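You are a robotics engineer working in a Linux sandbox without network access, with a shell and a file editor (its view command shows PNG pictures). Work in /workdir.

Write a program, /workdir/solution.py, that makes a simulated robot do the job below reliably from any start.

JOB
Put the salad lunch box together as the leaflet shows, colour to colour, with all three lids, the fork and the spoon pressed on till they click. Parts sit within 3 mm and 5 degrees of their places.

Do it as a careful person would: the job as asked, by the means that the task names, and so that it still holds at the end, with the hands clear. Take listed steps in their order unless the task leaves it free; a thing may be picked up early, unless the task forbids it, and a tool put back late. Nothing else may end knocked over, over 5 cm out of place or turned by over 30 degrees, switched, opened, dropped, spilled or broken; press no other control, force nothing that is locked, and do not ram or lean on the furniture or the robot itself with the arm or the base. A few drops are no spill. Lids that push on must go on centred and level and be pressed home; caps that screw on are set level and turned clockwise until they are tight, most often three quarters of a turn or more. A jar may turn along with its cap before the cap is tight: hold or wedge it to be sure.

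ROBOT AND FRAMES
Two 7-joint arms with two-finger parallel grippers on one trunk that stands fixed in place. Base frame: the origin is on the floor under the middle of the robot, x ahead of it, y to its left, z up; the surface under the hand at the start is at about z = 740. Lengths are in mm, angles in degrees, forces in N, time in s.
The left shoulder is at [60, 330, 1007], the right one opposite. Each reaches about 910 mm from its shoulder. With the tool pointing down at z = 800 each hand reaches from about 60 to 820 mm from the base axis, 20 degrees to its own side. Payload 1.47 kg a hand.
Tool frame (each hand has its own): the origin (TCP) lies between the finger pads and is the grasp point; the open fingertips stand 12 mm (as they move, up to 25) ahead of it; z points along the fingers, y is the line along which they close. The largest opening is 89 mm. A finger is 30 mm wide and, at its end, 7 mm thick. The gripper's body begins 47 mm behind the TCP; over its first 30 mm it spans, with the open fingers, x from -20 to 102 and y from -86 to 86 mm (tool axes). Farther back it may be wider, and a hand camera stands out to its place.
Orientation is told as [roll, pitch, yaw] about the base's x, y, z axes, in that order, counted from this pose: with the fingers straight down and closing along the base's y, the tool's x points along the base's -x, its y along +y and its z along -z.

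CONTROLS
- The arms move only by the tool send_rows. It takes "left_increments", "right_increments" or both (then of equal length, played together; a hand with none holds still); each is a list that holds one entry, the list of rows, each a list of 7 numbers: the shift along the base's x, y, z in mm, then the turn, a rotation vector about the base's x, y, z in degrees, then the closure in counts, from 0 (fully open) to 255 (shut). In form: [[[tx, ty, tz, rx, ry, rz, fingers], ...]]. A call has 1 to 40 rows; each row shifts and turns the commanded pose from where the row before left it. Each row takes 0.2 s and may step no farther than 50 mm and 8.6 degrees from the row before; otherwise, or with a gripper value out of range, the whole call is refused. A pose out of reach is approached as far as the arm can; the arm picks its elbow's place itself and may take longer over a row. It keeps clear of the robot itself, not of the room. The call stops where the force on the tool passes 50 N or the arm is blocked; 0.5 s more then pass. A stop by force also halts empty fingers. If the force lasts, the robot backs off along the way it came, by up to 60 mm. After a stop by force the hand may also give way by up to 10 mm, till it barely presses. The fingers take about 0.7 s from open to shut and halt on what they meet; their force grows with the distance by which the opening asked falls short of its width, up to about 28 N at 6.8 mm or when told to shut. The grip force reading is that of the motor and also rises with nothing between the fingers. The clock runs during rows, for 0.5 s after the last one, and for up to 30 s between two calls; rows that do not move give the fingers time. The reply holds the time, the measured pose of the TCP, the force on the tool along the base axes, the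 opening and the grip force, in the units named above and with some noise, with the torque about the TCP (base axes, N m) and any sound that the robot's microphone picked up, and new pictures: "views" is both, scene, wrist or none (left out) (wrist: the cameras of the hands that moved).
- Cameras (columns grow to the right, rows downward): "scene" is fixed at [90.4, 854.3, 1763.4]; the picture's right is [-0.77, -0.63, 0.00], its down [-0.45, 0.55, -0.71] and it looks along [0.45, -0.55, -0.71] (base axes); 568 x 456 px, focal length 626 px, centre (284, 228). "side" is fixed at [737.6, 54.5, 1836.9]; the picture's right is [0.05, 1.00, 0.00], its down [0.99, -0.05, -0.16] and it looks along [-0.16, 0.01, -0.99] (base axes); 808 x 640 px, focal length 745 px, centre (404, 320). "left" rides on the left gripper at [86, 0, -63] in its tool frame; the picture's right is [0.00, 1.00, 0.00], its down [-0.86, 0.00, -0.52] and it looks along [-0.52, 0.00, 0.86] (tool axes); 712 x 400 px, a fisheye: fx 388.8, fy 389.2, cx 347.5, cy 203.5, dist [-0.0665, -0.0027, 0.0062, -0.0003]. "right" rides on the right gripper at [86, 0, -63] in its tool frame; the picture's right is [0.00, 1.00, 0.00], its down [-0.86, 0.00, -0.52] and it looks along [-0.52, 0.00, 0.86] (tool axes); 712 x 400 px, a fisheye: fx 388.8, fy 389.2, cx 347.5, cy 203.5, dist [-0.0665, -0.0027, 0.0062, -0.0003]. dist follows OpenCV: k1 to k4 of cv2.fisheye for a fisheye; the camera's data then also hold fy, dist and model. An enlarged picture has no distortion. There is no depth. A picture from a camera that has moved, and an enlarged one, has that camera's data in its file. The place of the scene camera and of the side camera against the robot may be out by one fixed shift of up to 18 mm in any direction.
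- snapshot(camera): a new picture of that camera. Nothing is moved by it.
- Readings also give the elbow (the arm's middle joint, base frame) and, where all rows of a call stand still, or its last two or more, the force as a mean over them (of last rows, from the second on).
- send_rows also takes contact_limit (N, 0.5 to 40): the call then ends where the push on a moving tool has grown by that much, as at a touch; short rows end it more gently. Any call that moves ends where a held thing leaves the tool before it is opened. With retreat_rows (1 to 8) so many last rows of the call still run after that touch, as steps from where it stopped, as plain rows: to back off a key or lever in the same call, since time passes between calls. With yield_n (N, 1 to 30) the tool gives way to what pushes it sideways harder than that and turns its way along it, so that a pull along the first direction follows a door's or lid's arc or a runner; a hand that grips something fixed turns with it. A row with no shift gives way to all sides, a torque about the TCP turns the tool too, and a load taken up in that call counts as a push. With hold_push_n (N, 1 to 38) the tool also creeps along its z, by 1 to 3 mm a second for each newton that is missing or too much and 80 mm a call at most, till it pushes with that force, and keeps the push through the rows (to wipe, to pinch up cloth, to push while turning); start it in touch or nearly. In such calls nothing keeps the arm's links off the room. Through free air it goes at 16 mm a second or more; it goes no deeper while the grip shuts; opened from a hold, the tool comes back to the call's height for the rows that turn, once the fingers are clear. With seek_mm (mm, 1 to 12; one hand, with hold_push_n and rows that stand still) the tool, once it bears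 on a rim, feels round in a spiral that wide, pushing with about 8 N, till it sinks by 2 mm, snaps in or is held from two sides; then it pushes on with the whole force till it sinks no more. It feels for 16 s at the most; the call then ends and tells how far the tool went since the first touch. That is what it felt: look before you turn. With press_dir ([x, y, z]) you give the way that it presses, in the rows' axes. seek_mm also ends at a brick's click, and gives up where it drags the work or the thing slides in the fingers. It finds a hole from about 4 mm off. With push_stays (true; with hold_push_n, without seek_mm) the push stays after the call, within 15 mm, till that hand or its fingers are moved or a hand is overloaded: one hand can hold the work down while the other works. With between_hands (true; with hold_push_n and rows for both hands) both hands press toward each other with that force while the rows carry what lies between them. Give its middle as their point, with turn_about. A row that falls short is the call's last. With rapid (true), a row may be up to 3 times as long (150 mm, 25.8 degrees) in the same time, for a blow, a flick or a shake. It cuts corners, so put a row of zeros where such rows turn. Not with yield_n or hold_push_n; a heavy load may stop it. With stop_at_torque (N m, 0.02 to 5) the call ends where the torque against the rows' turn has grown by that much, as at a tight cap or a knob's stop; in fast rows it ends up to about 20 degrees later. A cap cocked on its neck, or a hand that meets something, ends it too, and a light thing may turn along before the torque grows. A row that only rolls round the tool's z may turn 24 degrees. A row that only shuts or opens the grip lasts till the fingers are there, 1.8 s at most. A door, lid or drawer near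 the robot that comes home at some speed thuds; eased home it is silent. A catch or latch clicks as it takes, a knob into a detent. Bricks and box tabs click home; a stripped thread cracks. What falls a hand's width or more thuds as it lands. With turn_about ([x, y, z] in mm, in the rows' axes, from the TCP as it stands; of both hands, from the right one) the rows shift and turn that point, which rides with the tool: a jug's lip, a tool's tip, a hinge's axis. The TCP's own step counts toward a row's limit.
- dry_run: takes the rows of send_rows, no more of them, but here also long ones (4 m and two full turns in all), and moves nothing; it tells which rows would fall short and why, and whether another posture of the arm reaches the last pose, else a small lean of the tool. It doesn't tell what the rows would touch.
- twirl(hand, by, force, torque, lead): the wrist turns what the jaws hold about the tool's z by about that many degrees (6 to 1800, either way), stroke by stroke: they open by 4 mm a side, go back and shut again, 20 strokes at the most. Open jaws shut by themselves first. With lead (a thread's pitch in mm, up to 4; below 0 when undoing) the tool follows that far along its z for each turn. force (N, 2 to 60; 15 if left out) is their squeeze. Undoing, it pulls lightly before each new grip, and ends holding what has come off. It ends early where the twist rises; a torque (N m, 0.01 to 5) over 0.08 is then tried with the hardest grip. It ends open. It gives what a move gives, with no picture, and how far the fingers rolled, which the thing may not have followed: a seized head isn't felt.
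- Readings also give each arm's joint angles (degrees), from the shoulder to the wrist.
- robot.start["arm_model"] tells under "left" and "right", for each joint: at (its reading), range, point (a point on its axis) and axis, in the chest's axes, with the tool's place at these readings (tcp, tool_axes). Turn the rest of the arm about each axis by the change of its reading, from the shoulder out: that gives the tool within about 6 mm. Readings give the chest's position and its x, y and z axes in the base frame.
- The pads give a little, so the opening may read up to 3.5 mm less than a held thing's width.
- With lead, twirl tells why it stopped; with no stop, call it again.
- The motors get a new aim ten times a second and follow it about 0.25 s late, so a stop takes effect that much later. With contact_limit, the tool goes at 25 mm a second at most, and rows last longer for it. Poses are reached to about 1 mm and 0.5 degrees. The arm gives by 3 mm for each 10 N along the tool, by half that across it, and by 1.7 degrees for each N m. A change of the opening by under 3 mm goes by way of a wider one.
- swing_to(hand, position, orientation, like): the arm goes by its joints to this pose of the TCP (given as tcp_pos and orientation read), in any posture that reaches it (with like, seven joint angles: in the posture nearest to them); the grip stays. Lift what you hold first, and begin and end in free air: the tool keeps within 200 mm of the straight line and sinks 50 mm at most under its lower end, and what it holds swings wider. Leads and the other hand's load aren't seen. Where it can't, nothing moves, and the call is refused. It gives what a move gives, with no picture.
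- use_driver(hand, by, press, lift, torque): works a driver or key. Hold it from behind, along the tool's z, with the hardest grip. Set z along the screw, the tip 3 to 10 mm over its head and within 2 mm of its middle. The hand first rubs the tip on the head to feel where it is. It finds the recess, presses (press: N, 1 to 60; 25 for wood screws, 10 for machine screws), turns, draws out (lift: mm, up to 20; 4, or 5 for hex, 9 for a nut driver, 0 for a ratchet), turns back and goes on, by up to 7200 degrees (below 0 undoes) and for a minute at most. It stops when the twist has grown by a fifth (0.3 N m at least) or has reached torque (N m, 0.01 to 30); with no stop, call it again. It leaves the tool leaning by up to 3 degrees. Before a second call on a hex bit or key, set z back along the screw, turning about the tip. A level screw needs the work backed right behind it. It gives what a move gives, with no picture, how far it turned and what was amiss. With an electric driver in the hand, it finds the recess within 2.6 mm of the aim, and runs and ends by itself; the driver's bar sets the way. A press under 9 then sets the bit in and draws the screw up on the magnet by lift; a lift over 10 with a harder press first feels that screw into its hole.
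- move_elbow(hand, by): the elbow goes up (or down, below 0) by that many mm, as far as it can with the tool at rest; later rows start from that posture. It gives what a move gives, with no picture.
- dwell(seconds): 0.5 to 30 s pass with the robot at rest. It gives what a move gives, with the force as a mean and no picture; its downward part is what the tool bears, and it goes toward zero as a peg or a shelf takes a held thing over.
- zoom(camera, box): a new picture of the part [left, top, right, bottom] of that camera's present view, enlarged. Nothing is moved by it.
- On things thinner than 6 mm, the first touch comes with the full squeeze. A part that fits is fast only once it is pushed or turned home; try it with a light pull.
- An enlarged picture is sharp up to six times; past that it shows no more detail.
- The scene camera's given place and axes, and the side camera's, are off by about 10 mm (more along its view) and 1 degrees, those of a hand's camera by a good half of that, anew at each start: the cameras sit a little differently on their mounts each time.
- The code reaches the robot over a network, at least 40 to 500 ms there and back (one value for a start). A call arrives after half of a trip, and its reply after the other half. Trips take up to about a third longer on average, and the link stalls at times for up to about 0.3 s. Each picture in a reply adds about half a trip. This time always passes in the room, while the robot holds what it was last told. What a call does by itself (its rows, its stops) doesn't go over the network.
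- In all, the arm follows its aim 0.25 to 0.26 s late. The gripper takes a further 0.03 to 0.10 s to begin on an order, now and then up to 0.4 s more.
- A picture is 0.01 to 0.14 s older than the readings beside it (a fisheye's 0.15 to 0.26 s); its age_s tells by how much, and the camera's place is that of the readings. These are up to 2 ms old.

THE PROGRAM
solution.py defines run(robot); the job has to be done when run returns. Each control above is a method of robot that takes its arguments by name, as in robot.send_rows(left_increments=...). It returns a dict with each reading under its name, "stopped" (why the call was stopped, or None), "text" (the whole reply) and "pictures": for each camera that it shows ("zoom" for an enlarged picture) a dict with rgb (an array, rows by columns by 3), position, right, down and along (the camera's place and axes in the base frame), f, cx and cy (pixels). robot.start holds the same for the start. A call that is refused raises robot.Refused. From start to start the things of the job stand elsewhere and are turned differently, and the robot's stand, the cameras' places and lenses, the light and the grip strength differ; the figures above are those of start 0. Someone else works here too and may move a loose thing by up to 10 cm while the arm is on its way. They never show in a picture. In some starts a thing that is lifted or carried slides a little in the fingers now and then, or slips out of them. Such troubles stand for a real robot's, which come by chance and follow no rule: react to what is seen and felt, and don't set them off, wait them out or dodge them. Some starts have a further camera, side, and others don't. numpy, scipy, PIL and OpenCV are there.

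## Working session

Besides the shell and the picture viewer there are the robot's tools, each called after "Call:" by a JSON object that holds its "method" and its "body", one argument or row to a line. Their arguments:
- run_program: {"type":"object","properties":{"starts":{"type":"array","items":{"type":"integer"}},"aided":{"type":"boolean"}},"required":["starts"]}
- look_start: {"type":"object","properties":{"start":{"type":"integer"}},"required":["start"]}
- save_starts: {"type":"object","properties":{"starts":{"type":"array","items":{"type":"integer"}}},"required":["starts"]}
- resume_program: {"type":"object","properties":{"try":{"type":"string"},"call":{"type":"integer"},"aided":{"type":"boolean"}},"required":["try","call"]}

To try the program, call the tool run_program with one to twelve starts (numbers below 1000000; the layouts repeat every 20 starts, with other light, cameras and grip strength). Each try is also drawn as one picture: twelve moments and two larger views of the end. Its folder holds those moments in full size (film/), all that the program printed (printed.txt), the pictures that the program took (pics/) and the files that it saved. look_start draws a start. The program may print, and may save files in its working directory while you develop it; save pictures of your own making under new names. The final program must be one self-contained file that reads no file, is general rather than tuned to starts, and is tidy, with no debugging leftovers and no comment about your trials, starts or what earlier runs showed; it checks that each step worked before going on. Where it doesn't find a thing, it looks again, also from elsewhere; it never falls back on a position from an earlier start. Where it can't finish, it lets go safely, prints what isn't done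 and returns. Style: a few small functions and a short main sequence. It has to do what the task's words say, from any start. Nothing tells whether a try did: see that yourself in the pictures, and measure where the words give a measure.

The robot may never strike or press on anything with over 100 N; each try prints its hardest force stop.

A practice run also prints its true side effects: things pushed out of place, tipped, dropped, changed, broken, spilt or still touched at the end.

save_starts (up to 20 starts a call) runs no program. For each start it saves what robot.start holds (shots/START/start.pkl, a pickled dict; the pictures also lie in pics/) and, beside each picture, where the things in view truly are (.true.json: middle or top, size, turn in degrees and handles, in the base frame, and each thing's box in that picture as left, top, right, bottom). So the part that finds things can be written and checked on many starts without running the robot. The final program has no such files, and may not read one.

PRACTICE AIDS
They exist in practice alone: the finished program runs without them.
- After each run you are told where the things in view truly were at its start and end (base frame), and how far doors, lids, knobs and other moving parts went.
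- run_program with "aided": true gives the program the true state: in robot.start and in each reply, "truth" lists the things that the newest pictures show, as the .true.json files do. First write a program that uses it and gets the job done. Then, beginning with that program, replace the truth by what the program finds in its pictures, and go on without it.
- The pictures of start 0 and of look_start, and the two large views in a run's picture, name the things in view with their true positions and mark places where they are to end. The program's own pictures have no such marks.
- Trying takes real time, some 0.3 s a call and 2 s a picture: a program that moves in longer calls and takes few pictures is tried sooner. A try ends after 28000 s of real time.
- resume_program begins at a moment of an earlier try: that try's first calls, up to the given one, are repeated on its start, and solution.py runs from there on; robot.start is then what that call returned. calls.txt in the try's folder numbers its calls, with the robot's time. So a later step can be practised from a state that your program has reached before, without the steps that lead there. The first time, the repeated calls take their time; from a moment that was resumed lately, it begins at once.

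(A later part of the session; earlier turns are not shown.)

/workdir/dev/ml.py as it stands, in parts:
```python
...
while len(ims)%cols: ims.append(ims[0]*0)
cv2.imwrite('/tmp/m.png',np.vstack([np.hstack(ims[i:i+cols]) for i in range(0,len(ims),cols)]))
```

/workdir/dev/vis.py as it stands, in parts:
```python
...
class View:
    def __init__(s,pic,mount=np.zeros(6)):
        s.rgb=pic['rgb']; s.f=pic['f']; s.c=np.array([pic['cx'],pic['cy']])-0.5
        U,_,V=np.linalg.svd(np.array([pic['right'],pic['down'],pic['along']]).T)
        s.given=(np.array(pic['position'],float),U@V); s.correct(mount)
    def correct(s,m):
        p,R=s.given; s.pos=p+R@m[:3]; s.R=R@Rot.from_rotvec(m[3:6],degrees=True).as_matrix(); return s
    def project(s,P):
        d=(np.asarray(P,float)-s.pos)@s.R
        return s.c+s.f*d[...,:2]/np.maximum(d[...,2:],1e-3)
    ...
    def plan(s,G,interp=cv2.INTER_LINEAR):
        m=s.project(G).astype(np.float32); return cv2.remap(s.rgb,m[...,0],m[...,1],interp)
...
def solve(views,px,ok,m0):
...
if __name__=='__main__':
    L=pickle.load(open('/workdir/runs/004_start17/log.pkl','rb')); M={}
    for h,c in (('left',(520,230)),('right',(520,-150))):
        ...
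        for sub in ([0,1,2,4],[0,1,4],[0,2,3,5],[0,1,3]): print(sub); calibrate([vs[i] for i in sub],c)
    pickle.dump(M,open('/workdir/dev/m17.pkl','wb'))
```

```bash
cd /workdir; cat > dev/meas.py <<'E'
import sys; sys.path.insert(0,'/workdir/dev')
from vis import *
M={'left':np.array([0.35,0.27,-4.2,0.9,-0.53,-0.04]),'right':np.array([-4.4,-3.8,0.1,-0.68,-0.3,0])}
L=pickle.load(open('/workdir/runs/004_start17/log.pkl','rb'))
V=[View(l['pic'],M[l['cam']]) for l in L]
def rect(v,o,u,w,ur,wr,k,step=10,gain=1.0,label=''):
    o,u,w=[np.array(a,float) for a in (o,u,w)]
    U=np.arange(ur[0],ur[1],1/k); W=np.arange(wr[1],wr[0],-1/k)
    G=o+U[None,:,None]*u+W[:,None,None]*w
    im=np.ascontiguousarray(np.clip(v.plan(G,cv2.INTER_CUBIC)[...,::-1]*gain,0,255).astype(np.uint8)); ov=im.copy()
    for a in range(int(np.ceil(ur[0]/step))*step,int(ur[1]),step):
        x=int(round((a-ur[0])*k)); cv2.line(ov,(x,0),(x,9999),(255,255,255),1)
    for a in range(int(np.ceil(wr[0]/step))*step,int(wr[1]),step):
        y=int(round((wr[1]-a)*k)); cv2.line(ov,(0,y),(9999,y),(255,255,255),1)
    im=cv2.addWeighted(im,.75,ov,.25,0)
    for a in range(int(np.ceil(ur[0]/step))*step,int(ur[1]),step): cv2.putText(im,str(a),(int((a-ur[0])*k)+1,10),0,0.35,(0,255,255),1)
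    for a in range(int(np.ceil(wr[0]/step))*step,int(wr[1]),step): cv2.putText(im,str(a),(1,int((wr[1]-a)*k)-1),0,0.35,(0,255,255),1)
    cv2.putText(im,label,(30,28),0,0.5,(255,255,255),1)
    return im
def sheet(rows,out='/tmp/m.png'):
    R=[]
    for r in rows:
        h=max(i.shape[0] for i in r); R.append(np.hstack([np.pad(i,((0,h-i.shape[0]+4),(0,4),(0,0))) for i in r]))
    w=max(r.shape[1] for r in R); cv2.imwrite(out,np.vstack([np.pad(r,((0,0),(0,w-r.shape[1]),(0,0))) for r in R]))
X,Y,Z=np.eye(3)
E
cat > /tmp/a.py <<'E'
import sys; sys.path.insert(0,'/workdir/dev')
from meas import *
T=np.array([677,112,752.])
sheet([[rect(V[6],T+66*Z,-Y,X,(-120,120),(-90,90),3.5,gain=1.4,label='rim'),rect(V[6],T+6*Z,-Y,X,(-120,120),(-90,90),3.5,gain=1.4,label='z6')],
 [rect(V[8],T+71*X,-Y,Z,(0,50),(-5,70),8,5,gain=2.5,label='x71'),rect(V[9],T+71*X,-Y,Z,(0,50),(-5,70),8,5,gain=2.5,label='x71'),rect(V[10],T-101*Y,-X,Z,(-25,25),(-5,70),8,5,gain=2.5,label='y-101'),rect(V[13],T-101*Y,-X,Z,(-25,25),(-5,70),8,5,gain=2.5,label='y-101')]])
E
python3 /tmp/a.py
```

```text
(no output)
```

View /tmp/m.png

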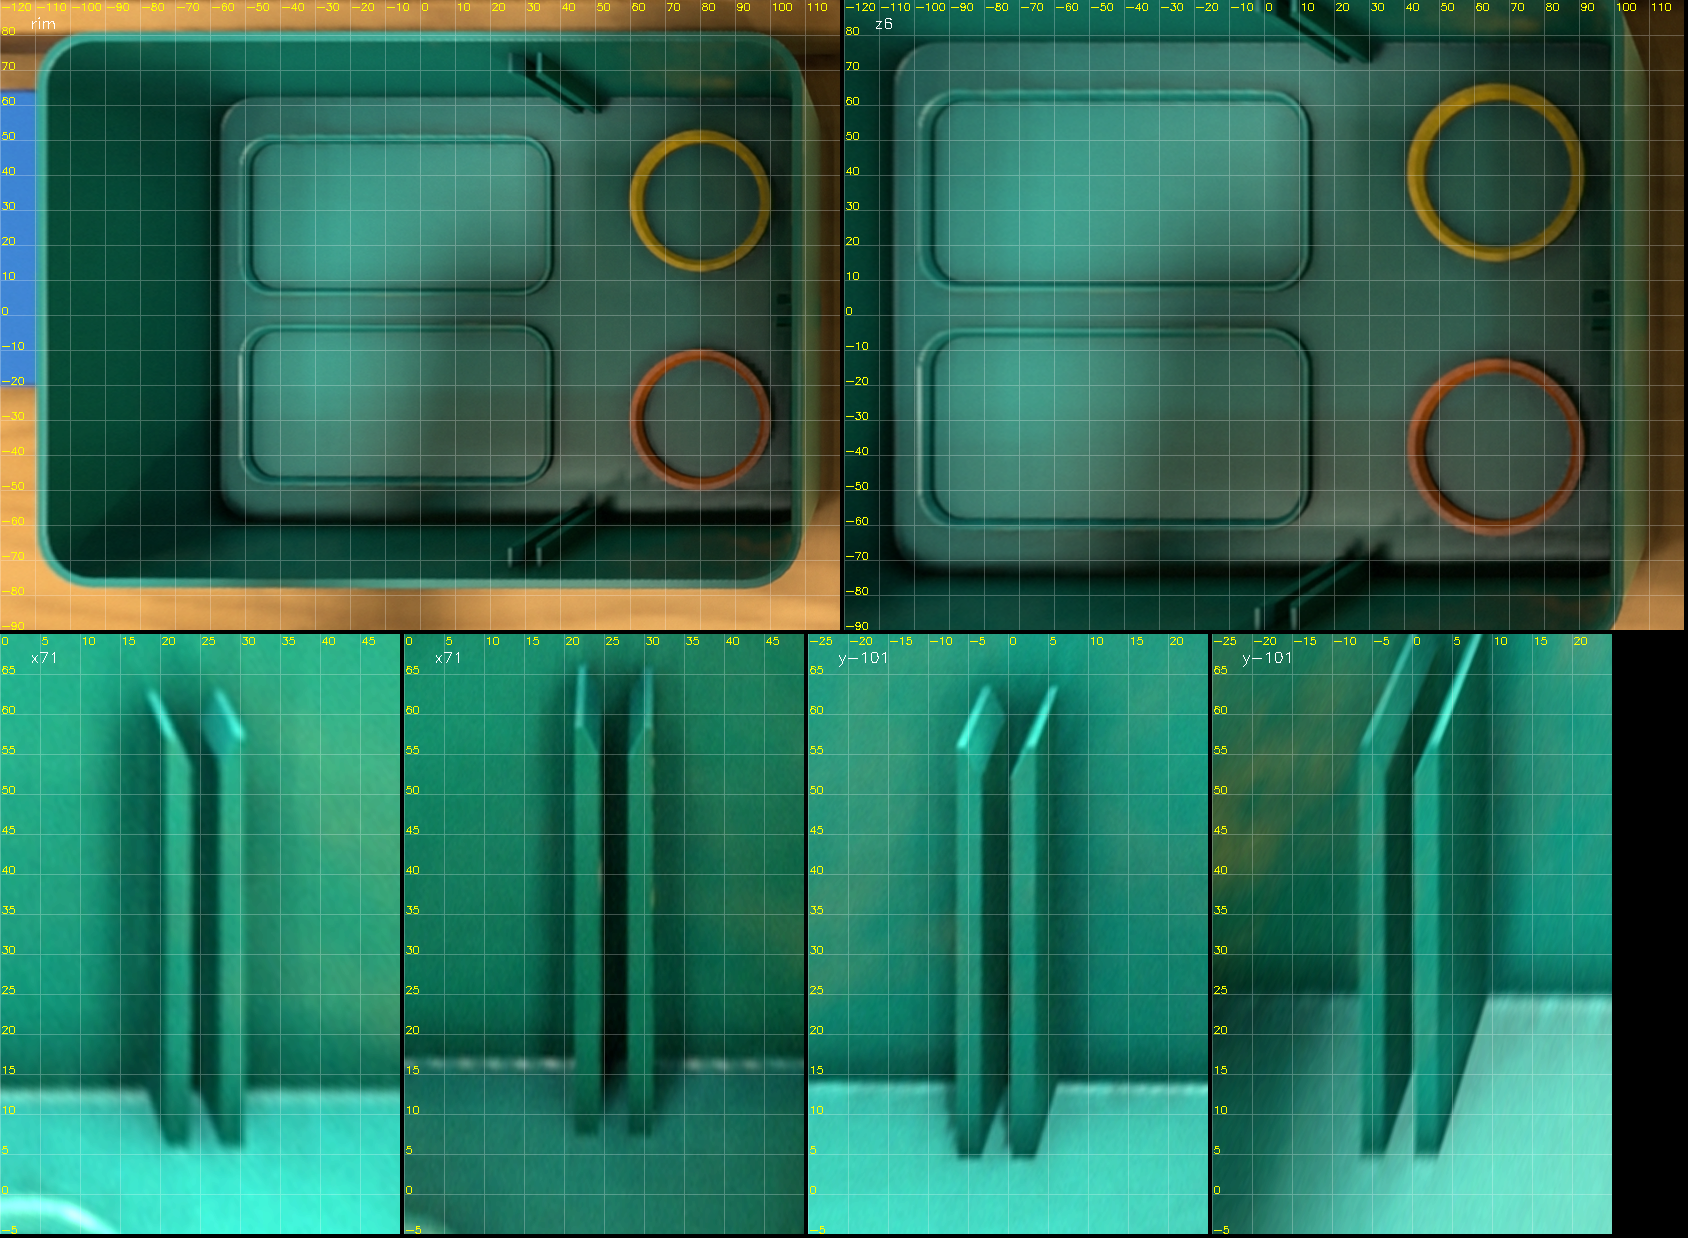

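```bash
cd /workdir; python3 -c "import matplotlib; print(matplotlib.__version__)"; python3 -c "import sklearn"; python3 -c "import torch"; cat > /tmp/a.py <<'E'
import pickle,numpy as np,cv2
ims=[]
for i in range(20):
    s=pickle.load(open(f'shots/{i}/start.pkl','rb'))
    for h in ('left','right'):
        a=s['pictures'][h]['rgb']; m=np.median(a[60:250,150:550].reshape(-1,3),0); print(i,h,m,np.log(m[[0,2]]/m[1]).round(2),end=' | ')
    print()
    ims.append(cv2.resize(s['pictures']['left' if i%2 else 'right']['rgb'],None,fx=.6,fy=.6,interpolation=cv2.INTER_AREA)[::-1,::-1,::-1])
cv2.imwrite('/tmp/m.png',np.vstack([np.hstack(ims[i:i+4]) for i in range(0,20,4)]))
E
python3 /tmp/a.py
```

```text
0 left [193. 131.  62.] [ 0.39 -0.75] | 0 right [169. 113.  55.] [ 0.4  -0.72] | 
1 left [158. 114.  60.] [ 0.33 -0.64] | 1 right [142. 109.  63.] [ 0.26 -0.55] | 
2 left [184. 126.  62.] [ 0.38 -0.71] | 2 right [169. 120.  65.] [ 0.34 -0.61] | 
3 left [162. 123.  60.] [ 0.28 -0.72] | 3 right [150. 122.  68.] [ 0.21 -0.58] | 
4 left [171. 135.  71.] [ 0.24 -0.64] | 4 right [198. 144.  84.] [ 0.32 -0.54] | 
5 left [176. 131.  66.] [ 0.3  -0.69] | 5 right [147. 115.  69.] [ 0.25 -0.51] | 
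6 left [204. 146.  70.] [ 0.33 -0.74] | 6 right [158. 105.  50.] [ 0.41 -0.74] | 
7 left [186. 132.  62.] [ 0.34 -0.76] | 7 right [226. 159.  78.] [ 0.35 -0.71] | 
8 left [162. 114.  66.] [ 0.35 -0.55] | 8 right [165. 117.  66.] [ 0.34 -0.57] | 
9 left [188. 131.  65.] [ 0.36 -0.7 ] | 9 right [181. 124.  68.] [ 0.38 -0.6 ] | 
10 left [191. 143.  77.] [ 0.29 -0.62] | 10 right [173. 125.  73.] [ 0.32 -0.54] | 
11 left [161. 124.  68.] [ 0.26 -0.6 ] | 11 right [182. 130.  66.] [ 0.34 -0.68] | 
12 left [185. 128.  65.] [ 0.37 -0.68] | 12 right [182. 127.  69.] [ 0.36 -0.61] | 
13 left [204. 150.  76.] [ 0.31 -0.68] | 13 right [171. 119.  68.] [ 0.36 -0.56] | 
14 left [150. 102.  52.] [ 0.39 -0.67] | 14 right [153. 103.  55.] [ 0.4  -0.63] | 
15 left [144. 111.  55.] [ 0.26 -0.7 ] | 15 right [194. 138.  77.] [ 0.34 -0.58] | 
16 left [150. 109.  55.] [ 0.32 -0.68] | 16 right [140. 107.  64.] [ 0.27 -0.51] | 
17 left [166. 120.  58.] [ 0.32 -0.73] | 17 right [178. 124.  65.] [ 0.36 -0.65] | 
18 left [159. 110.  58.] [ 0.37 -0.64] | 18 right [152. 107.  58.] [ 0.35 -0.61] | 
19 left [169. 126.  63.] [ 0.29 -0.69] | 19 right [186. 135.  69.] [ 0.32 -0.67] | Traceback (most recent call last):
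  File "<string>", line 1, in <module>
    import matplotlib; print(matplotlib.__version__)
    ^^^^^^^^^^^^^^^^^
ModuleNotFoundError: No module named 'matplotlib'
Traceback (most recent call last):
  File "<string>", line 1, in <module>
    import sklearn
ModuleNotFoundError: No module named 'sklearn'
Traceback (most recent call last):
  File "<string>", line 1, in <module>
    import torch
ModuleNotFoundError: No module named 'torch'
```

View /tmp/m.png

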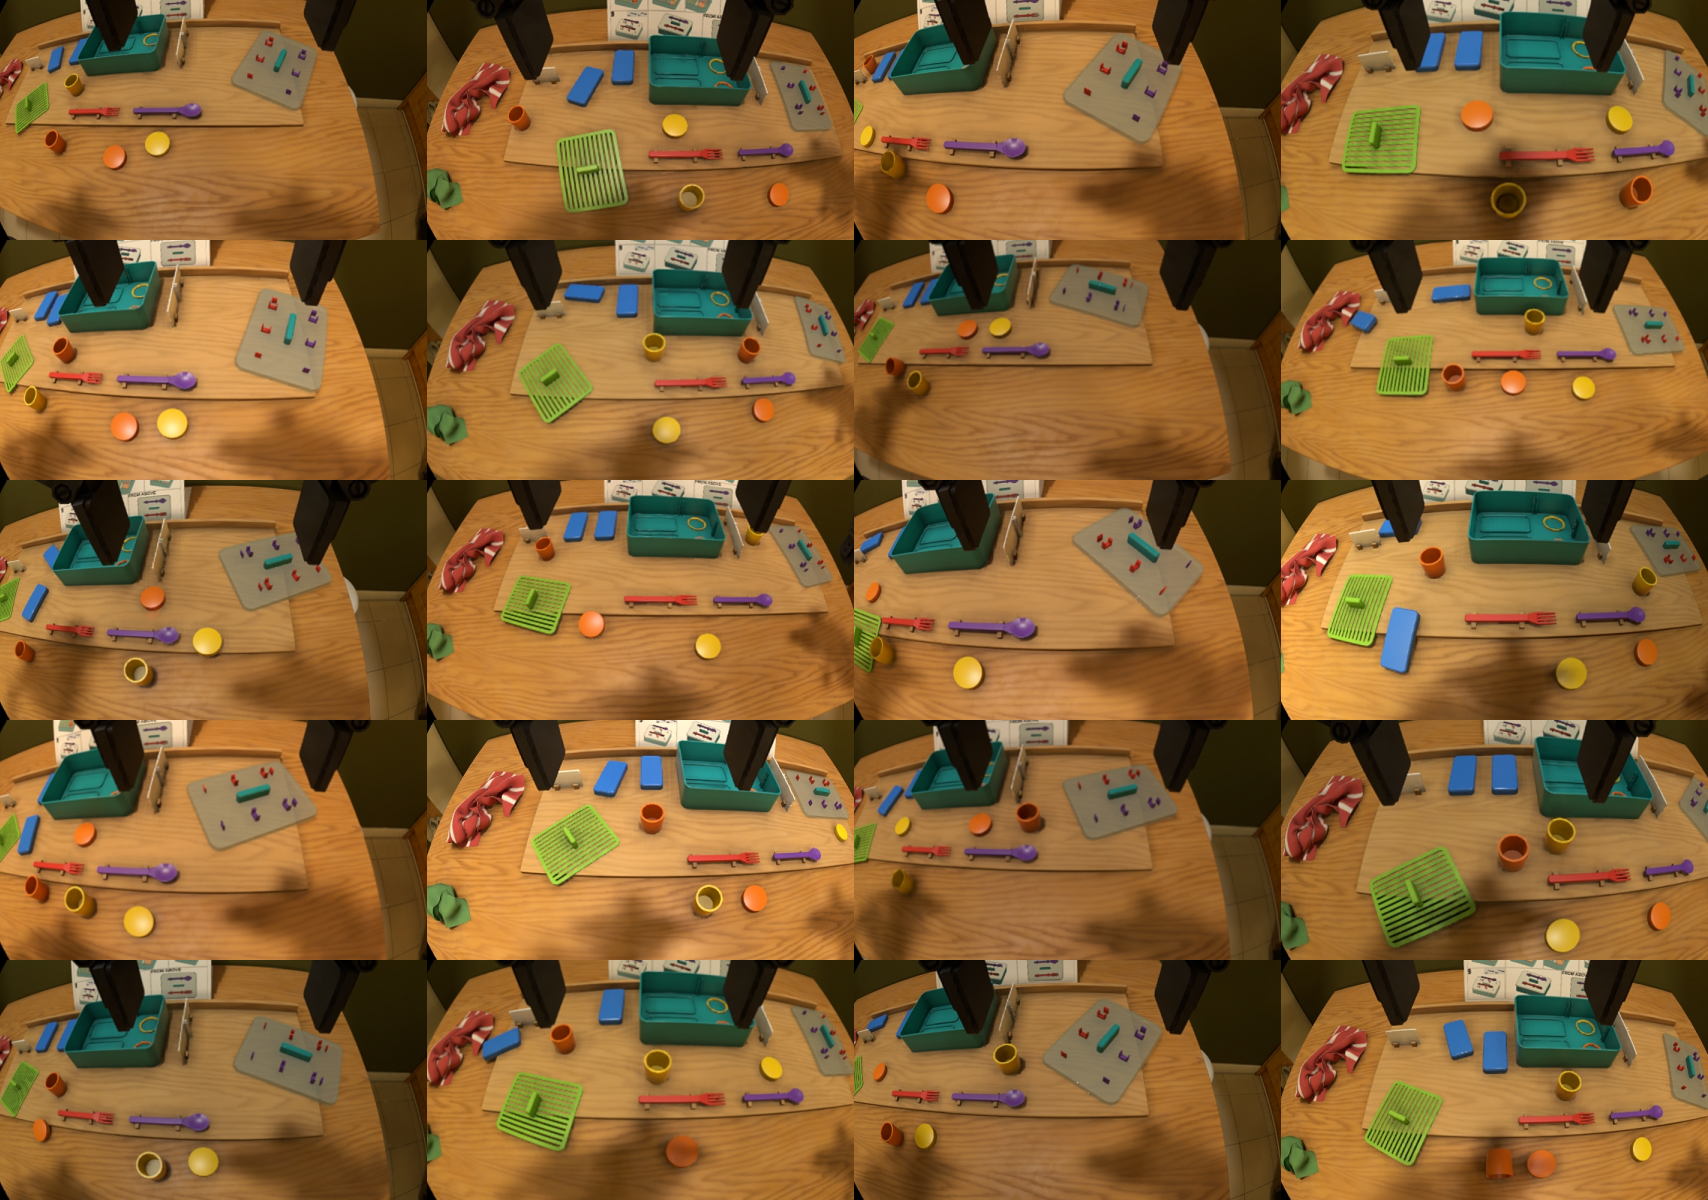

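```bash
cd /workdir; cat > /tmp/a.py <<'E'
import pickle,numpy as np,cv2,json
def proj(c,P):
    d=(np.array(P,float)-c['position'])@np.array([c['right'],c['down'],c['along']]).T
    r=np.hypot(d[:,0],d[:,1]); th=np.arctan2(r,d[:,2]); k=c['dist']; td=th*(1+k[0]*th**2+k[1]*th**4+k[2]*th**6+k[3]*th**8)
    return np.c_[c['cx']+c['f']*td*d[:,0]/r,c['cy']+c['fy']*td*d[:,1]/r]
D={}
for i in range(20):
    s=pickle.load(open(f'shots/{i}/start.pkl','rb'))
    for h in ('left','right'):
        c=s['pictures'][h]; a=c['rgb'].astype(np.float32); m=np.median(a[60:250,150:550].reshape(-1,3),0)
        a=a*(np.array([172,124,65])/m).astype(np.float32); hsv=cv2.cvtColor(a/255,cv2.COLOR_RGB2HSV)
        T=json.load(open(f'shots/{i}/pics/000_{h}.true.json'))['things']; free=np.ones(a.shape[:2],bool)
        for t in T:
            l,tp,r,b=t['box']
            if t['name']!='lunch board': free[max(tp-12,0):b+12,max(l-12,0):r+12]=0
            if b>275 and t['name'] not in('lunch tub','long divider','short divider','freezer pack','lunch box lid'): continue
            u,v=(l+r)//2,(tp+b)//2; du=max((r-l)//6,1); dv=max((b-tp)//6,1)
            if t['name']=='lunch board' or l<5 or r>705: continue
            D.setdefault(t['name'],[]).append(hsv[v-dv:v+dv,u-du:u+du].reshape(-1,3))
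        P=proj(c,np.c_[np.random.uniform(330,780,3000),np.random.uniform(-450,480,3000),np.full(3000,746)]).astype(int)
        P=P[(P[:,0]>10)&(P[:,0]<700)&(P[:,1]>5)&(P[:,1]<265)]; P=P[free[P[:,1],P[:,0]]]
        D.setdefault('wood',[]).append(hsv[P[:,1],P[:,0]])
im=np.zeros((620,1600,3),np.uint8)
cols={'wood':(120,120,120),'dressing pot':(0,60,255),'dressing lid':(120,160,255),'crouton pot':(0,200,200),'crouton lid':(150,255,255),'lunch fork':(200,0,255),'lunch spoon':(255,0,150),'drain grid':(0,255,0),'freezer pack':(255,80,0),'lunch tub':(200,200,0),'lunch box lid':(255,200,200),'short divider':(255,255,255)}
def X(h): h=(h+40)%360-40; return np.where(h<100,(h+40)*8,1120+(h-100)*2).astype(int)
for n,cl in cols.items():
    d=np.concatenate(D[n]); d=d[d[:,2]>0.16]; print(n,len(d),np.percentile(d,[1,10,50,90,99],axis=0).T.round(2).tolist())
    d=d[np.random.permutation(len(d))[:30000 if n=='wood' else 3000]]
    im[(600-d[:,1]*590).astype(int),X(d[:,0])]=cl
for h in list(range(-40,100,10))+list(range(100,320,20)): cv2.putText(im,'|'+str(h),(int(X(np.array(h))),612),0,.4,(255,255,255))
for s in range(11): cv2.putText(im,'_%.1f'%(s/10),(0,600-s*59),0,.4,(255,255,255))
cv2.imwrite('/tmp/m.png',im)
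E
python3 /tmp/a.py
```

```text
wood 35604 [[27.43, 29.08, 31.65, 34.46, 36.95], [0.53, 0.58, 0.67, 0.77, 0.84], [0.33, 0.47, 0.69, 0.77, 0.85]]
dressing pot 6732 [[11.6, 16.25, 20.4, 23.79, 25.42], [0.37, 0.6, 0.94, 1.0, 1.0], [0.24, 0.33, 0.54, 0.69, 0.87]]
dressing lid 8604 [[17.99, 20.76, 23.6, 26.09, 30.8], [0.43, 0.58, 0.77, 0.89, 0.93], [0.54, 0.73, 0.89, 1.01, 1.12]]
crouton pot 8527 [[30.7, 33.94, 38.36, 43.45, 46.86], [0.45, 0.53, 0.91, 1.0, 1.0], [0.17, 0.29, 0.52, 0.69, 0.92]]
crouton lid 8784 [[37.24, 40.54, 45.41, 48.8, 60.98], [0.41, 0.54, 0.77, 0.89, 0.92], [0.63, 0.77, 0.91, 0.99, 1.07]]
lunch fork 9732 [[3.0, 4.13, 6.37, 9.1, 15.53], [0.65, 0.69, 0.73, 0.83, 0.92], [0.41, 0.58, 0.79, 0.86, 0.9]]
lunch spoon 13680 [[11.07, 277.81, 292.92, 322.72, 349.7], [0.28, 0.32, 0.41, 0.53, 0.56], [0.26, 0.39, 0.51, 0.56, 0.58]]
drain grid 33886 [[44.03, 54.04, 74.13, 79.5, 82.13], [0.43, 0.56, 0.65, 0.88, 1.0], [0.22, 0.34, 0.54, 0.69, 0.78]]
freezer pack 19528 [[33.27, 207.1, 212.64, 215.45, 217.68], [0.22, 0.52, 0.7, 0.74, 0.94], [0.2, 0.48, 0.69, 0.76, 0.81]]
lunch tub 64688 [[53.36, 164.55, 171.22, 179.02, 180.34], [0.38, 0.63, 0.73, 0.77, 0.96], [0.19, 0.33, 0.46, 0.5, 0.55]]
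lunch box lid 74852 [[9.87, 36.74, 44.21, 159.52, 311.97], [0.18, 0.26, 0.38, 0.58, 0.81], [0.21, 0.3, 0.52, 0.59, 0.63]]
short divider 4185 [[28.06, 30.78, 35.45, 39.89, 42.36], [0.36, 0.41, 0.48, 0.55, 0.57], [0.46, 0.52, 0.57, 0.65, 0.78]]
```

View /tmp/m.png

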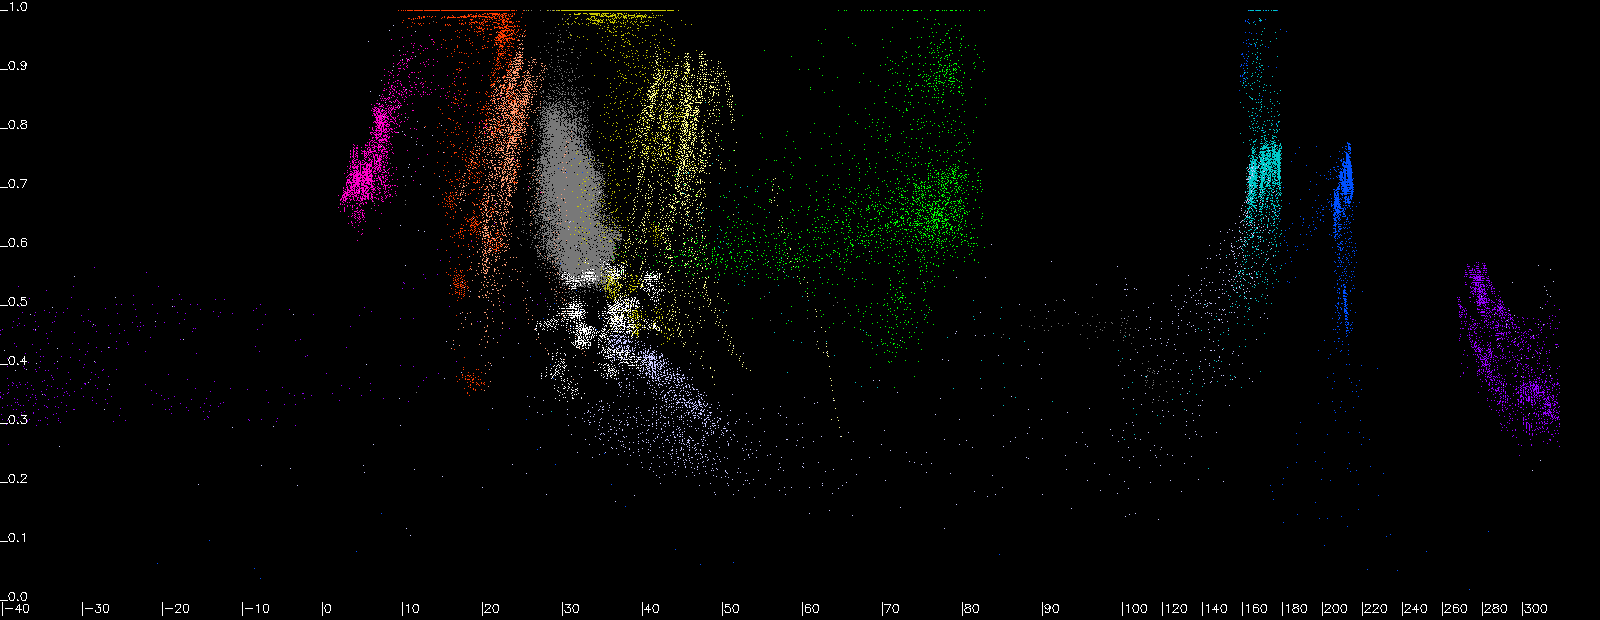

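```bash
cd /workdir; cat > dev/fit.py <<'E'
import sys; sys.path.insert(0,'/workdir/dev')
from vis import *
np.set_printoptions(suppress=True,linewidth=200)
def ring(a,b,r,z,c=(0,0),n=10):
    t=np.linspace(0,np.pi/2,n); o=[]
    for k,(sx,sy) in enumerate(((1,1),(-1,1),(-1,-1),(1,-1))):
        u=t+k*np.pi/2; o.append(np.c_[c[0]+sx*(a/2-r)+r*np.cos(u),c[1]+sy*(b/2-r)+r*np.sin(u),u*0+z])
    return np.vstack(o)
def pose(p,rv=(0,0,0)):
    T=np.eye(4); T[:3,3]=p; T[:3,:3]=Rot.from_rotvec(rv,degrees=True).as_matrix(); return T
def ap(T,P): return P@T[:3,:3].T+T[:3,3]
def samples(v,T,P,step=6):
    q=v.project(ap(T,P)); i=cv2.convexHull(q.astype(np.float32),returnPoints=False)[:,0]; j=np.roll(i,-1)
    e=q[j]-q[i]; l=np.linalg.norm(e,axis=1); cum=np.r_[0,np.cumsum(l)]
    s=np.arange(step/2,cum[-1],step); k=np.searchsorted(cum,s)-1; f=((s-cum[k])/l[k])[:,None]
    n=np.c_[e[k,1],-e[k,0]]/l[k,None]
    return P[i[k]]*(1-f)+P[j[k]]*f,n
def edges(v,q,n,R):
    if not hasattr(v,'sm'): v.sm=cv2.GaussianBlur(v.rgb.astype(np.float32),(0,0),0.8)
    o=np.arange(-R-1,R+1.1,0.5); m=(q[:,None]+o[None,:,None]*n[:,None]).astype(np.float32)
    p=cv2.remap(v.sm,m[...,0],m[...,1],cv2.INTER_CUBIC); g=np.linalg.norm(p[:,2:]-p[:,:-2],axis=-1); o=o[1:-1]
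    pk=(g[:,1:-1]>g[:,:-2])&(g[:,1:-1]>=g[:,2:]); k=(g[:,1:-1]*pk*np.exp(-(o[1:-1]/R)**2)).argmax(1)+1; r=np.arange(len(q))
    a,b,c=g[r,k-1],g[r,k],g[r,k+1]; d=o[k]+0.25*(a-c)/np.minimum(a-2*b+c,-1e-6)
    ok=pk[r,k-1]&(b>3)&(m.min((1,2))>1)&(m.max((1,2))<710)
    return d,ok
def fit(views,T,pieces,free=range(6),reach=(8,4,3,3)):
    free=list(free)
    for R in reach:
        J=[];r=[]
        for v in views:
            for P in pieces:
                X,n=samples(v,T,P); q=v.project(ap(T,X)); d,ok=edges(v,q,n,R)
                J.append(np.stack([((v.project(ap(T@pose(e[:3],e[3:]),X))-q)*n).sum(1)/.01 for e in np.eye(6)[free]*.01],1)[ok]); r.append(d[ok])
        J=np.vstack(J); r=np.concatenate(r); x=np.zeros(len(free))
        for it in range(8):
            w=1/(1+((r-J@x)/(R/5))**2); x=np.linalg.solve(J.T@(J*w[:,None])+1e-3*np.eye(len(free)),J.T@(w*r))
        e=np.zeros(6); e[free]=x; T=T@pose(e[:3],e[3:])
    return T,np.median(abs(r)),len(r)
def show(T): return np.r_[T[:3,3],Rot.from_matrix(T[:3,:3]).as_rotvec(degrees=True)].round(2)
E
cat > /tmp/a.py <<'E'
import sys; sys.path.insert(0,'/workdir/dev')
from meas import *; from fit import *
L2=pickle.load(open('/workdir/runs/006_start17/log.pkl','rb'))
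V2=[View(l['pic'],M[l['cam']]) for l in L2]
rim=[ring(220,160,16,66),ring(214,154,13,66)]
rings=[ring(50,50,25,6,(39.5,-66)),ring(50,50,25,6,(-39.5,-66))]
rim=[r[:,[1,0,2]] for r in rim]
for name,l,v in [(i,L[i],V[i]) for i in (0,1,2,3,4,5,6,7,8,9,10,11,12,29,32,33,43)]+[('b%d'%i,L2[i],V2[i]) for i in range(12)]:
    T,m,n=fit([v],pose([678,112,752]),rim,free=(0,1,5)); T2,m2,n2=fit([v],T,rim,free=(0,1,2,5)); T3,m3,n3=fit([v],T,rings,free=(0,1))
    print(name,l['cam'],show(T)[[0,1,5]],round(m,2),n,show(T2)[[0,1,2,5]],round(m2,2),show(T3)[:2],round(m3,2),n3)
E
python3 /tmp/a.py 2>&1 | grep -v -i warn
```

```text
  return _methods._mean(a, axis=axis, dtype=dtype,
  ret = ret.dtype.type(ret / rcount)
0 left [678.33 111.73  -0.02] 0.25 219 [678.68 111.69 751.71  -0.01] 0.21 [676.74 111.11] 0.74 18
1 left [678.05 111.55  -0.18] 0.13 142 [678.99 111.42 749.01  -0.19] 0.11 [676.38 112.09] 1.1 29
2 left [678.24 111.7   -0.06] 0.16 234 [678.44 111.52 751.77  -0.07] 0.13 [682.22 107.2 ] 0.43 23
3 left [677.93 111.78  -0.1 ] 0.17 168 [678.82 112.5  750.83  -0.1 ] 0.15 [681.15 110.81] 0.13 4
4 left [678.09 112.11   0.  ] 0.27 227 [677.25 123.71 733.71  -0.04] 0.27 [678.09 112.11] nan 0
5 left [677.69 111.94  -0.11] 0.47 206 [676.   112.87 715.13  -0.16] 0.14 [678.44 109.4 ] 0.63 46
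6 left [678.39 112.86   0.  ] 0.63 579 [678.57 112.99 750.8   -0.02] 0.22 [678.67 111.69] 0.77 120
7 left [678.44 112.39  -0.07] 0.77 598 [678.65 112.44 750.88  -0.  ] 0.31 [678.91 111.14] 0.75 119
8 left [678.5  111.71  -0.05] 0.66 550 [678.81 111.64 751.34  -0.04] 0.19 [680.95 108.97] 0.64 83
9 left [678.95 112.24  -0.  ] 0.77 431 [680.19 107.92 740.12  -0.25] 0.52 [679.85 110.5 ] 1.29 172
10 left [679.01 112.14  -0.17] 0.27 493 [679.01 111.59 751.37  -0.15] 0.19 [679.28 110.83] 0.9 144
11 left [678.64 112.    -0.01] 0.5 202 [676.3  112.   720.83  -0.1 ] 0.24 [679.14 109.91] 1.39 175
12 left [679.21 112.77  -0.15] 0.31 325 [681.25 110.4  735.04  -0.11] 0.31 [680.42 111.33] 1.48 206
29 right [680.93 112.    -0.11] 0.18 49 [677.05 110.38 754.15  -0.1 ] 0.2 [683.07 108.31] 1.56 4
32 right [678. 112.   0.] nan 0 [678. 112. 752.   0.] nan [678. 112.] nan 0
33 right [678.03 112.65   0.26] 0.16 23 [683.11 109.43 707.55  -2.91] 0.44 [678.03 112.65] nan 0
43 right [677.45 111.2   -0.34] 0.4 557 [677.12 111.15 752.46  -0.39] 0.31 [679.51 110.16] 0.98 114
b0 left [677.73 112.03  -0.09] 0.18 275 [677.9  111.76 751.41  -0.09] 0.13 [678.73 108.62] 0.6 51
b1 left [677.92 112.17  -0.13] 0.31 377 [678.18 111.96 751.4   -0.13] 0.18 [679.38 108.97] 0.64 70
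b2 left [677.97 111.83  -0.03] 0.16 267 [678.05 111.83 751.87  -0.04] 0.16 [676.46 112.24] 1.09 56
b3 left [678.28 112.21  -0.06] 0.29 206 [678.36 112.03 751.61  -0.04] 0.21 [679.15 108.55] 0.54 55
b4 left [678.47 111.92   0.16] 0.49 117 [680.48 114.3  739.85  -0.07] 0.28 [678.47 111.92] nan 0
b5 left [677.92 111.74  -0.14] 0.55 219 [662.8  115.51 710.99  -0.15] 0.14 [677.92 111.74] nan 0
b6 right [679.58 110.62  -0.23] 0.18 78 [679.66 110.82 751.75  -0.22] 0.18 [680.66 112.02] 0.17 26
b7 right [679.24 111.27  -0.24] 0.04 38 [679.28 111.4  751.8   -0.24] 0.03 [677.28 130.87] 0.73 12
b8 right [678. 112.   0.] nan 0 [678. 112. 752.   0.] nan [678. 112.] nan 0
b9 right [679.59 111.05  -0.4 ] 0.12 51 [681.44 119.15 744.37  -0.28] 0.1 [681.2  113.28] 0.09 8
b10 right [678. 112.   0.] nan 0 [678. 112. 752.   0.] nan [678. 112.] nan 0
b11 right [678. 112.   0.] nan 0 [678. 112. 752.   0.] nan [678. 112.] nan 0
```

```bash
cd /workdir; cat > /tmp/a.py <<'E'
import sys; sys.path.insert(0,'/workdir/dev')
from meas import *; from fit import *; from lib import ori
S=pickle.load(open('shots/17/start.pkl','rb'))
def fk(h,q):
    m=S['arm_model'][h]; p=np.array(m['tcp']); R=np.array(m['tool_axes']).T
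    for i in range(6,-1,-1):
        Q=Rot.from_rotvec(np.array(m['axis'][i])*(q[i]-m['at'][i]),degrees=True).as_matrix(); c=np.array(m['point'][i]); p=c+Q@(p-c); R=Q@R
    return p+[0,0,1007],R
for l in L[::2]:
    h=l['cam']; st=l['st']; p,R=fk(h,st[h+'_joint angles'])
    print(h,(st[h+'_tcp_pos']-p).round(1),Rot.from_matrix(ori(*st[h+'_orientation'])@R.T).as_rotvec(degrees=True).round(2),st['chest position'],st['chest axes'][0])
for i in range(6):
    s=pickle.load(open(f'shots/{i}/start.pkl','rb'))
    for h in ('left','right'):
        m=s['arm_model'][h]; P=np.array(m['point']+[m['tcp']]); print(np.linalg.norm(np.diff(P,axis=0),axis=1).round(1),P[0],m['axis'][0],np.array(s[h+'_tcp_pos'])-m['tcp'])
E
python3 /tmp/a.py 2>&1 | grep -v -i warn
```

```text
left [ 0.3  0.6 -0. ] [-0.02  0.04  0.07] [-0.2, -0.0, 1006.9] [1.0, 0.0, 0.0]
left [0.2 0.2 0.2] [ 0.   -0.    0.06] [-0.2, -0.0, 1006.9] [1.0, 0.0002, 0.0]
left [-0.1  0.3 -0.1] [0.   0.04 0.06] [-0.2, -0.0, 1006.9] [1.0, 0.0, 0.0]
left [-0.   0.4 -0.3] [-0.02  0.02  0.03] [-0.1, -0.0, 1006.9] [1.0, 0.0, 0.0]
left [ 0.2  0.2 -0.5] [ 0.01 -0.01  0.02] [-0.2, -0.0, 1006.9] [1.0, 0.0, 0.0]
left [0.2 0.3 0.3] [ 0.06 -0.12  0.01] [-0.2, -0.0, 1006.9] [1.0, 0.0001, 0.0]
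left [-0.5 -0.3 -0.1] [ 0.02 -0.01 -0.09] [-0.2, 0.1, 1006.9] [1.0, 0.0, 0.0]
left [ 0.2 -0.1  0.1] [0.06 0.   0.  ] [-0.2, -0.0, 1006.9] [1.0, 0.0, 0.0]
left [ 0.3 -0.1  0.1] [ 0.03 -0.01 -0.05] [-0.2, -0.0, 1006.9] [1.0, 0.0, 0.0]
left [-0.3 -0.5 -0.1] [ 0.02  0.01 -0.04] [-0.2, -0.0, 1006.9] [1.0, 0.0, 0.0]
left [-0.4 -0.1 -0.4] [ 0.05  0.06 -0.01] [-0.2, -0.0, 1006.9] [1.0, 0.0001, 0.0]
left [-0.2  0.5 -0.1] [0.04 0.05 0.01] [-0.2, -0.0, 1006.9] [1.0, -0.0001, 0.0]
left [-0.2 -0.1 -0.2] [0.05 0.05 0.04] [-0.2, -0.0, 1006.9] [1.0, 0.0, 0.0]
left [ 0.5 -0.1  0.1] [ 0.01 -0.03 -0.05] [-0.2, -0.0, 1006.9] [1.0, 0.0, 0.0]
left [-0.1  0.2 -0.1] [-0.03  0.04  0.03] [-0.3, -0.1, 1006.9] [1.0, 0.0001, 0.0001]
right [0.4 0.1 0.1] [ 0.01 -0.02 -0.01] [-0.2, -0.0, 1006.9] [1.0, 0.0, 0.0]
right [-0.4  0.4  0. ] [-0.02  0.07  0.05] [-0.2, -0.0, 1006.9] [1.0, 0.0001, 0.0]
right [0.1 0.1 0. ] [-0.02  0.01 -0.02] [-0.2, -0.0, 1006.9] [1.0, 0.0, 0.0]
right [-0.4 -0.1 -0. ] [-0.02  0.1  -0.  ] [-0.2, -0.0, 1006.9] [1.0, 0.0, 0.0]
right [-0.3 -0.  -0.2] [0.02 0.04 0.05] [-0.3, -0.0, 1006.9] [1.0, 0.0, 0.0]
right [-0.5 -0.2 -0.5] [-0.02  0.09  0.  ] [-0.2, -0.0, 1006.9] [1.0, 0.0, 0.0]
right [-0.   0.3 -0.2] [-0.01  0.03 -0.06] [-0.2, -0.0, 1006.9] [1.0, 0.0, 0.0]
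right [-0.4  0.4 -0.3] [-0.02  0.07  0.01] [-0.2, -0.0, 1006.9] [1.0, 0.0, 0.0]
[  0.  293.   52.5 351.1   0.  123.2 149.8] [ 60. 330.   0.] [0.0, 0.0, -1.0] [   0.    -0.3 1007. ]
[  0.  293.   52.5 351.1   0.  123.3 149.8] [  60. -330.    0.] [0.0, 0.0, 1.0] [  -0.2    0.  1007.1]
[  0.  293.   52.5 351.2   0.  123.2 149.8] [ 60. 330.   0.] [0.0, 0.0, -1.0] [  -0.1    0.1 1007.1]
[  0.  293.   52.5 351.2   0.  123.2 149.8] [  60. -330.    0.] [0.0, 0.0, 1.0] [  -0.2   -0.3 1007. ]
[  0.  293.   52.6 351.1   0.  123.2 149.8] [ 60. 330.   0.] [0.0, 0.0, -1.0] [   0.2   -0.2 1006.9]
[  0.  293.   52.5 351.2   0.  123.2 149.8] [  60. -330.    0.] [0.0, 0.0, 1.0] [  -0.2   -0.2 1007. ]
[  0.  293.   52.5 351.2   0.  123.3 149.8] [ 60. 330.   0.] [0.0, 0.0, -1.0] [   0.2   -0.2 1006.9]
[  0.  293.   52.5 351.3   0.  123.2 149.8] [  60. -330.    0.] [0.0, 0.0, 1.0] [   0.1    0.  1007. ]
[  0.  293.   52.5 351.1   0.  123.3 149.8] [ 60. 330.   0.] [0.0, 0.0, -1.0] [   0.    -0.3 1006.8]
[  0.  293.   52.5 351.1   0.  123.2 149.8] [  60. -330.    0.] [0.0, 0.0, 1.0] [   0.    -0.2 1007. ]
[  0.  293.   52.6 351.1   0.  123.2 149.8] [ 60. 330.   0.] [0.0, 0.0, -1.0] [  -0.1   -0.1 1007. ]
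[  0.  293.   52.5 351.2   0.  123.2 149.8] [  60. -330.    0.] [0.0, 0.0, 1.0] [   0.2    0.  1007.1]
```

```bash
cd /workdir; cat >> dev/fit.py <<'E'
def hull_samples(q,step=6):
    i=cv2.convexHull(q.astype(np.float32),returnPoints=False)[:,0]; j=np.roll(i,-1)
    e=q[j]-q[i]; l=np.linalg.norm(e,axis=1); cum=np.r_[0,np.cumsum(l)]
    s=np.arange(step/2,min(cum[-1],20000),step); k=np.searchsorted(cum,s)-1; f=((s-cum[k])/l[k])[:,None]
    return i[k],j[k],f,np.c_[e[k,1],-e[k,0]]/l[k,None]
def bundle(model,x,sig,reach=(6,4,3,2,2),step=6):
    """model(x) -> list of (view, projected vertices)"""
    x=np.array(x,float); x0=x.copy(); sig=np.array(sig,float)*np.ones(len(x))
    for R in reach:
        S=[];r=[]
        for v,q in model(x):
            i,j,f,n=hull_samples(q,step); p=q[i]*(1-f)+q[j]*f; d,ok=edges(v,p,n,R); S.append((i[ok],j[ok],f[ok],n[ok])); r.append(d[ok])
        per=[round(float(np.median(abs(a))),2) if len(a) else None for a in r]; r=np.concatenate(r)
        F=lambda x:np.concatenate([((q[i]*(1-f)+q[j]*f)*n).sum(1) for (v,q),(i,j,f,n) in zip(model(x),S)])
        f0=F(x); J=np.stack([(F(x+e*.01)-f0)/.01 for e in np.eye(len(x))],1); dx=np.zeros(len(x))
        for it in range(8):
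            w=1/(1+((r-J@dx)/(R/5))**2); dx=np.linalg.solve(J.T@(J*w[:,None])+np.diag(1/sig**2),J.T@(w*r)-(x-x0)/sig**2)
        x+=dx
    return x,np.median(abs(r)),per
def overlay(model,x,scale=1.0,cols=3):
    ims={}
    for v,q in model(x):
        im=ims.setdefault(id(v),cv2.resize(np.ascontiguousarray(v.rgb[...,::-1]),None,fx=scale,fy=scale))
        i,j,f,n=hull_samples(q,5)
        for p in (q[i]*(1-f)+q[j]*f+.5)*scale-.5:
            if 0<=p.min() and p.max()<712*scale-1: im[int(round(p[1])),int(round(p[0]))]=(255,255,255)
    ims=list(ims.values())
    while len(ims)%cols: ims.append(ims[0]*0)
    cv2.imwrite('/tmp/m.png',np.vstack([np.hstack(ims[i:i+cols]) for i in range(0,len(ims),cols)]))
E
cat > /tmp/a.py <<'E'
import sys; sys.path.insert(0,'/workdir/dev')
from meas import *; from fit import *; from lib import ori
S=pickle.load(open('shots/17/start.pkl','rb'))
def fk(h,q):
    m=S['arm_model'][h]; p=np.array(m['tcp']); R=np.array(m['tool_axes']).T
    for i in range(6,-1,-1):
        Q=Rot.from_rotvec(np.array(m['axis'][i])*(q[i]-m['at'][i]),degrees=True).as_matrix(); c=np.array(m['point'][i]); p=c+Q@(p-c); R=Q@R
    T=np.eye(4); T[:3,:3]=R; T[:3,3]=p+[0,0,1007]; return T
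L2=pickle.load(open('/workdir/runs/006_start17/log.pkl','rb'))
LL=L[:14]+L2[:6]; VV=[View(l['pic']) for l in LL]; G=[v.given for v in VV]
def setv(x):
    for l,v,g in zip(LL,VV,G):
        q=np.array(l['st']['left_joint angles']); D=fk('left',q+x[6:13])@np.linalg.inv(fk('left',q))
        v.given=(ap(D,g[0]),D[:3,:3]@g[1]); v.correct(x[:6])
def model(x):
    setv(x); T=pose(x[13:16],[0,0,x[16]]); a,b,r,w,rx,ry,rd,rz=x[17:25]
    P=[ring(a,b,r,66),ring(a-2*w,b-2*w,r-w,66),ring(rd,rd,rd/2,rz,(rx,ry)),ring(rd,rd,rd/2,rz,(-rx,ry))]
    return [(v,v.project(ap(T,p))) for k,v in enumerate(VV) for p in (P if k in (6,7,9,10,12) else P[:2])]
x=np.r_[M['left'],np.zeros(7),678.3,112,752,0,160,220,16,3,39.5,-67,50,7]
for sj in (1e-4,0.2):
    x,m,per=bundle(model,x,np.r_[[3]*6,1e-4,[sj]*5,1e-4,[3]*12])
    print(m.round(3),x[:6].round(2),x[6:13].round(3),x[13:17].round(2),x[17:].round(2)); print(per)
E
python3 /tmp/a.py 2>&1 | grep -v -i warn
```

```text
0.321 [ 0.06 -0.16 -5.    0.83 -0.45 -0.15] [-0. -0. -0. -0.  0.  0. -0.] [678.35 112.09 752.07   0.05] [159.62 219.63  15.99   2.75  38.87 -67.3   50.17   9.94]
[0.43, 0.54, 0.17, 0.51, 0.25, 0.28, 0.56, 0.14, 0.33, 0.26, 0.25, 0.5, 0.32, 0.23, 0.27, 0.34, 0.31, 0.36, 0.46, 0.26, 0.35, 0.19, 0.34, 0.32, 0.51, 0.29, 0.45, 0.19, 0.45, 0.48, 0.1, 0.53, 1.73, 0.96, 1.42, 0.98, 0.26, 0.18, 0.29, 0.18, 0.24, 0.17, 0.25, 0.2, 0.24, 0.28, 0.37, 0.45, 0.41, 0.31]
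0.306 [ 0.03 -0.17 -4.96  0.82 -0.45 -0.16] [-0.    -0.004 -0.018 -0.009  0.024  0.023 -0.   ] [678.3  112.19 752.04   0.09] [159.65 219.73  15.96   2.74  38.89 -67.36  50.18   9.92]
[0.36, 0.47, 0.12, 0.53, 0.22, 0.25, 0.51, 0.18, 0.33, 0.21, 0.31, 0.28, 0.28, 0.22, 0.26, 0.29, 0.31, 0.4, 0.49, 0.32, 0.33, 0.19, 0.29, 0.32, 0.46, 0.26, 0.41, 0.21, 0.44, 0.45, 0.1, 0.51, 1.63, 0.85, 1.44, 0.95, 0.29, 0.24, 0.27, 0.18, 0.16, 0.14, 0.27, 0.25, 0.26, 0.25, 0.49, 0.77, 0.24, 0.29]
```

```bash
cd /workdir; cat > /tmp/a.py <<'E'
import sys; sys.path.insert(0,'/workdir/dev')
from meas import *; from fit import *
VV=[V[i] for i in (35,36,37,38,39,40)]
def model(x):
    T=pose(x[:3],[0,0,x[3]]); a,b,r,h,ha,hb,hr,hh,ch=x[4:13]
    P=[np.vstack([ring(a,b,r,0),ring(a,b,r,h)]),np.vstack([ring(ha,hb,hr,h),ring(ha,hb,hr,hh-ch),ring(ha-2*ch,hb-2*ch,hr-ch,hh)])]
    c1,c2,s1,s2,cy,cw,cl,cz,sw,sl,sz=x[13:24]
    for s in (1,-1):
        for c in (c1,c2): P.append(np.vstack([ring(cl,cw,.2,z,(c,s*cy),2) for z in (h,cz)]))
        for c in (s1,s2): P.append(np.vstack([ring(sl,sw,.2,z,(c,s*cy),2) for z in (h,sz-4)]+[ring(.6,sw,.2,sz,(c+np.sign(c)*(sl/2-.3),s*cy),2)]))
    return [(v,v.project(ap(T,p))) for k,v in enumerate(VV) if k in (0,1,3,4) for p in P]
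x=[645,-279,752,2,227,167,19,11,64,14,5,31,2,-60,15,-74,74,48,19,8,26,12,3,26]
x,m,per=bundle(model,x,[3,3,.01,1,.1,.1]+[5]*18,reach=(14,10,8,6,4,3,3)); print(x.round(2),m)
overlay(model,x,0.6,4); top=cv2.imread('/tmp/m.png')
T=pose(x[:3],[0,0,x[3]]); u,w=T[:3,0],T[:3,1]; o=T[:3,3]
sheet([[top],[rect(V[39],o+(x[13]-4)*u,w,Z,(30,70),(5,35),10,5,1.6),rect(V[39],o+(x[14]-4)*u,w,Z,(30,70),(5,35),10,5,1.6),rect(V[36],o+(x[17]+6)*w,u,Z,(-85,-45),(5,35),10,5,1.6),rect(V[35],o+(x[17]+6)*w,u,Z,(55,95),(5,35),10,5,1.6)],
[rect(V[24],[479,149,768],-Y,X,(-80,80),(-22,22),5),rect(V[44],[479,-30,768],-Y,X,(-80,80),(-22,22),5)],[rect(V[25],[473,149,760],-Y,Z,(-80,80),(-12,25),5),rect(V[45],[473,-30,760],-Y,Z,(-80,80),(-12,25),5)]])
E
python3 /tmp/a.py 2>&1 | grep -v -i warn
```

```text
[ 645.34 -279.69  752.      1.63  226.98  166.61   17.99   10.58   69.23   13.78    3.51   31.63    3.29  -61.15   19.69  -68.69   81.96   47.21   14.84    7.27   24.98   14.29   -0.01   25.26] 0.6008112654089928
```

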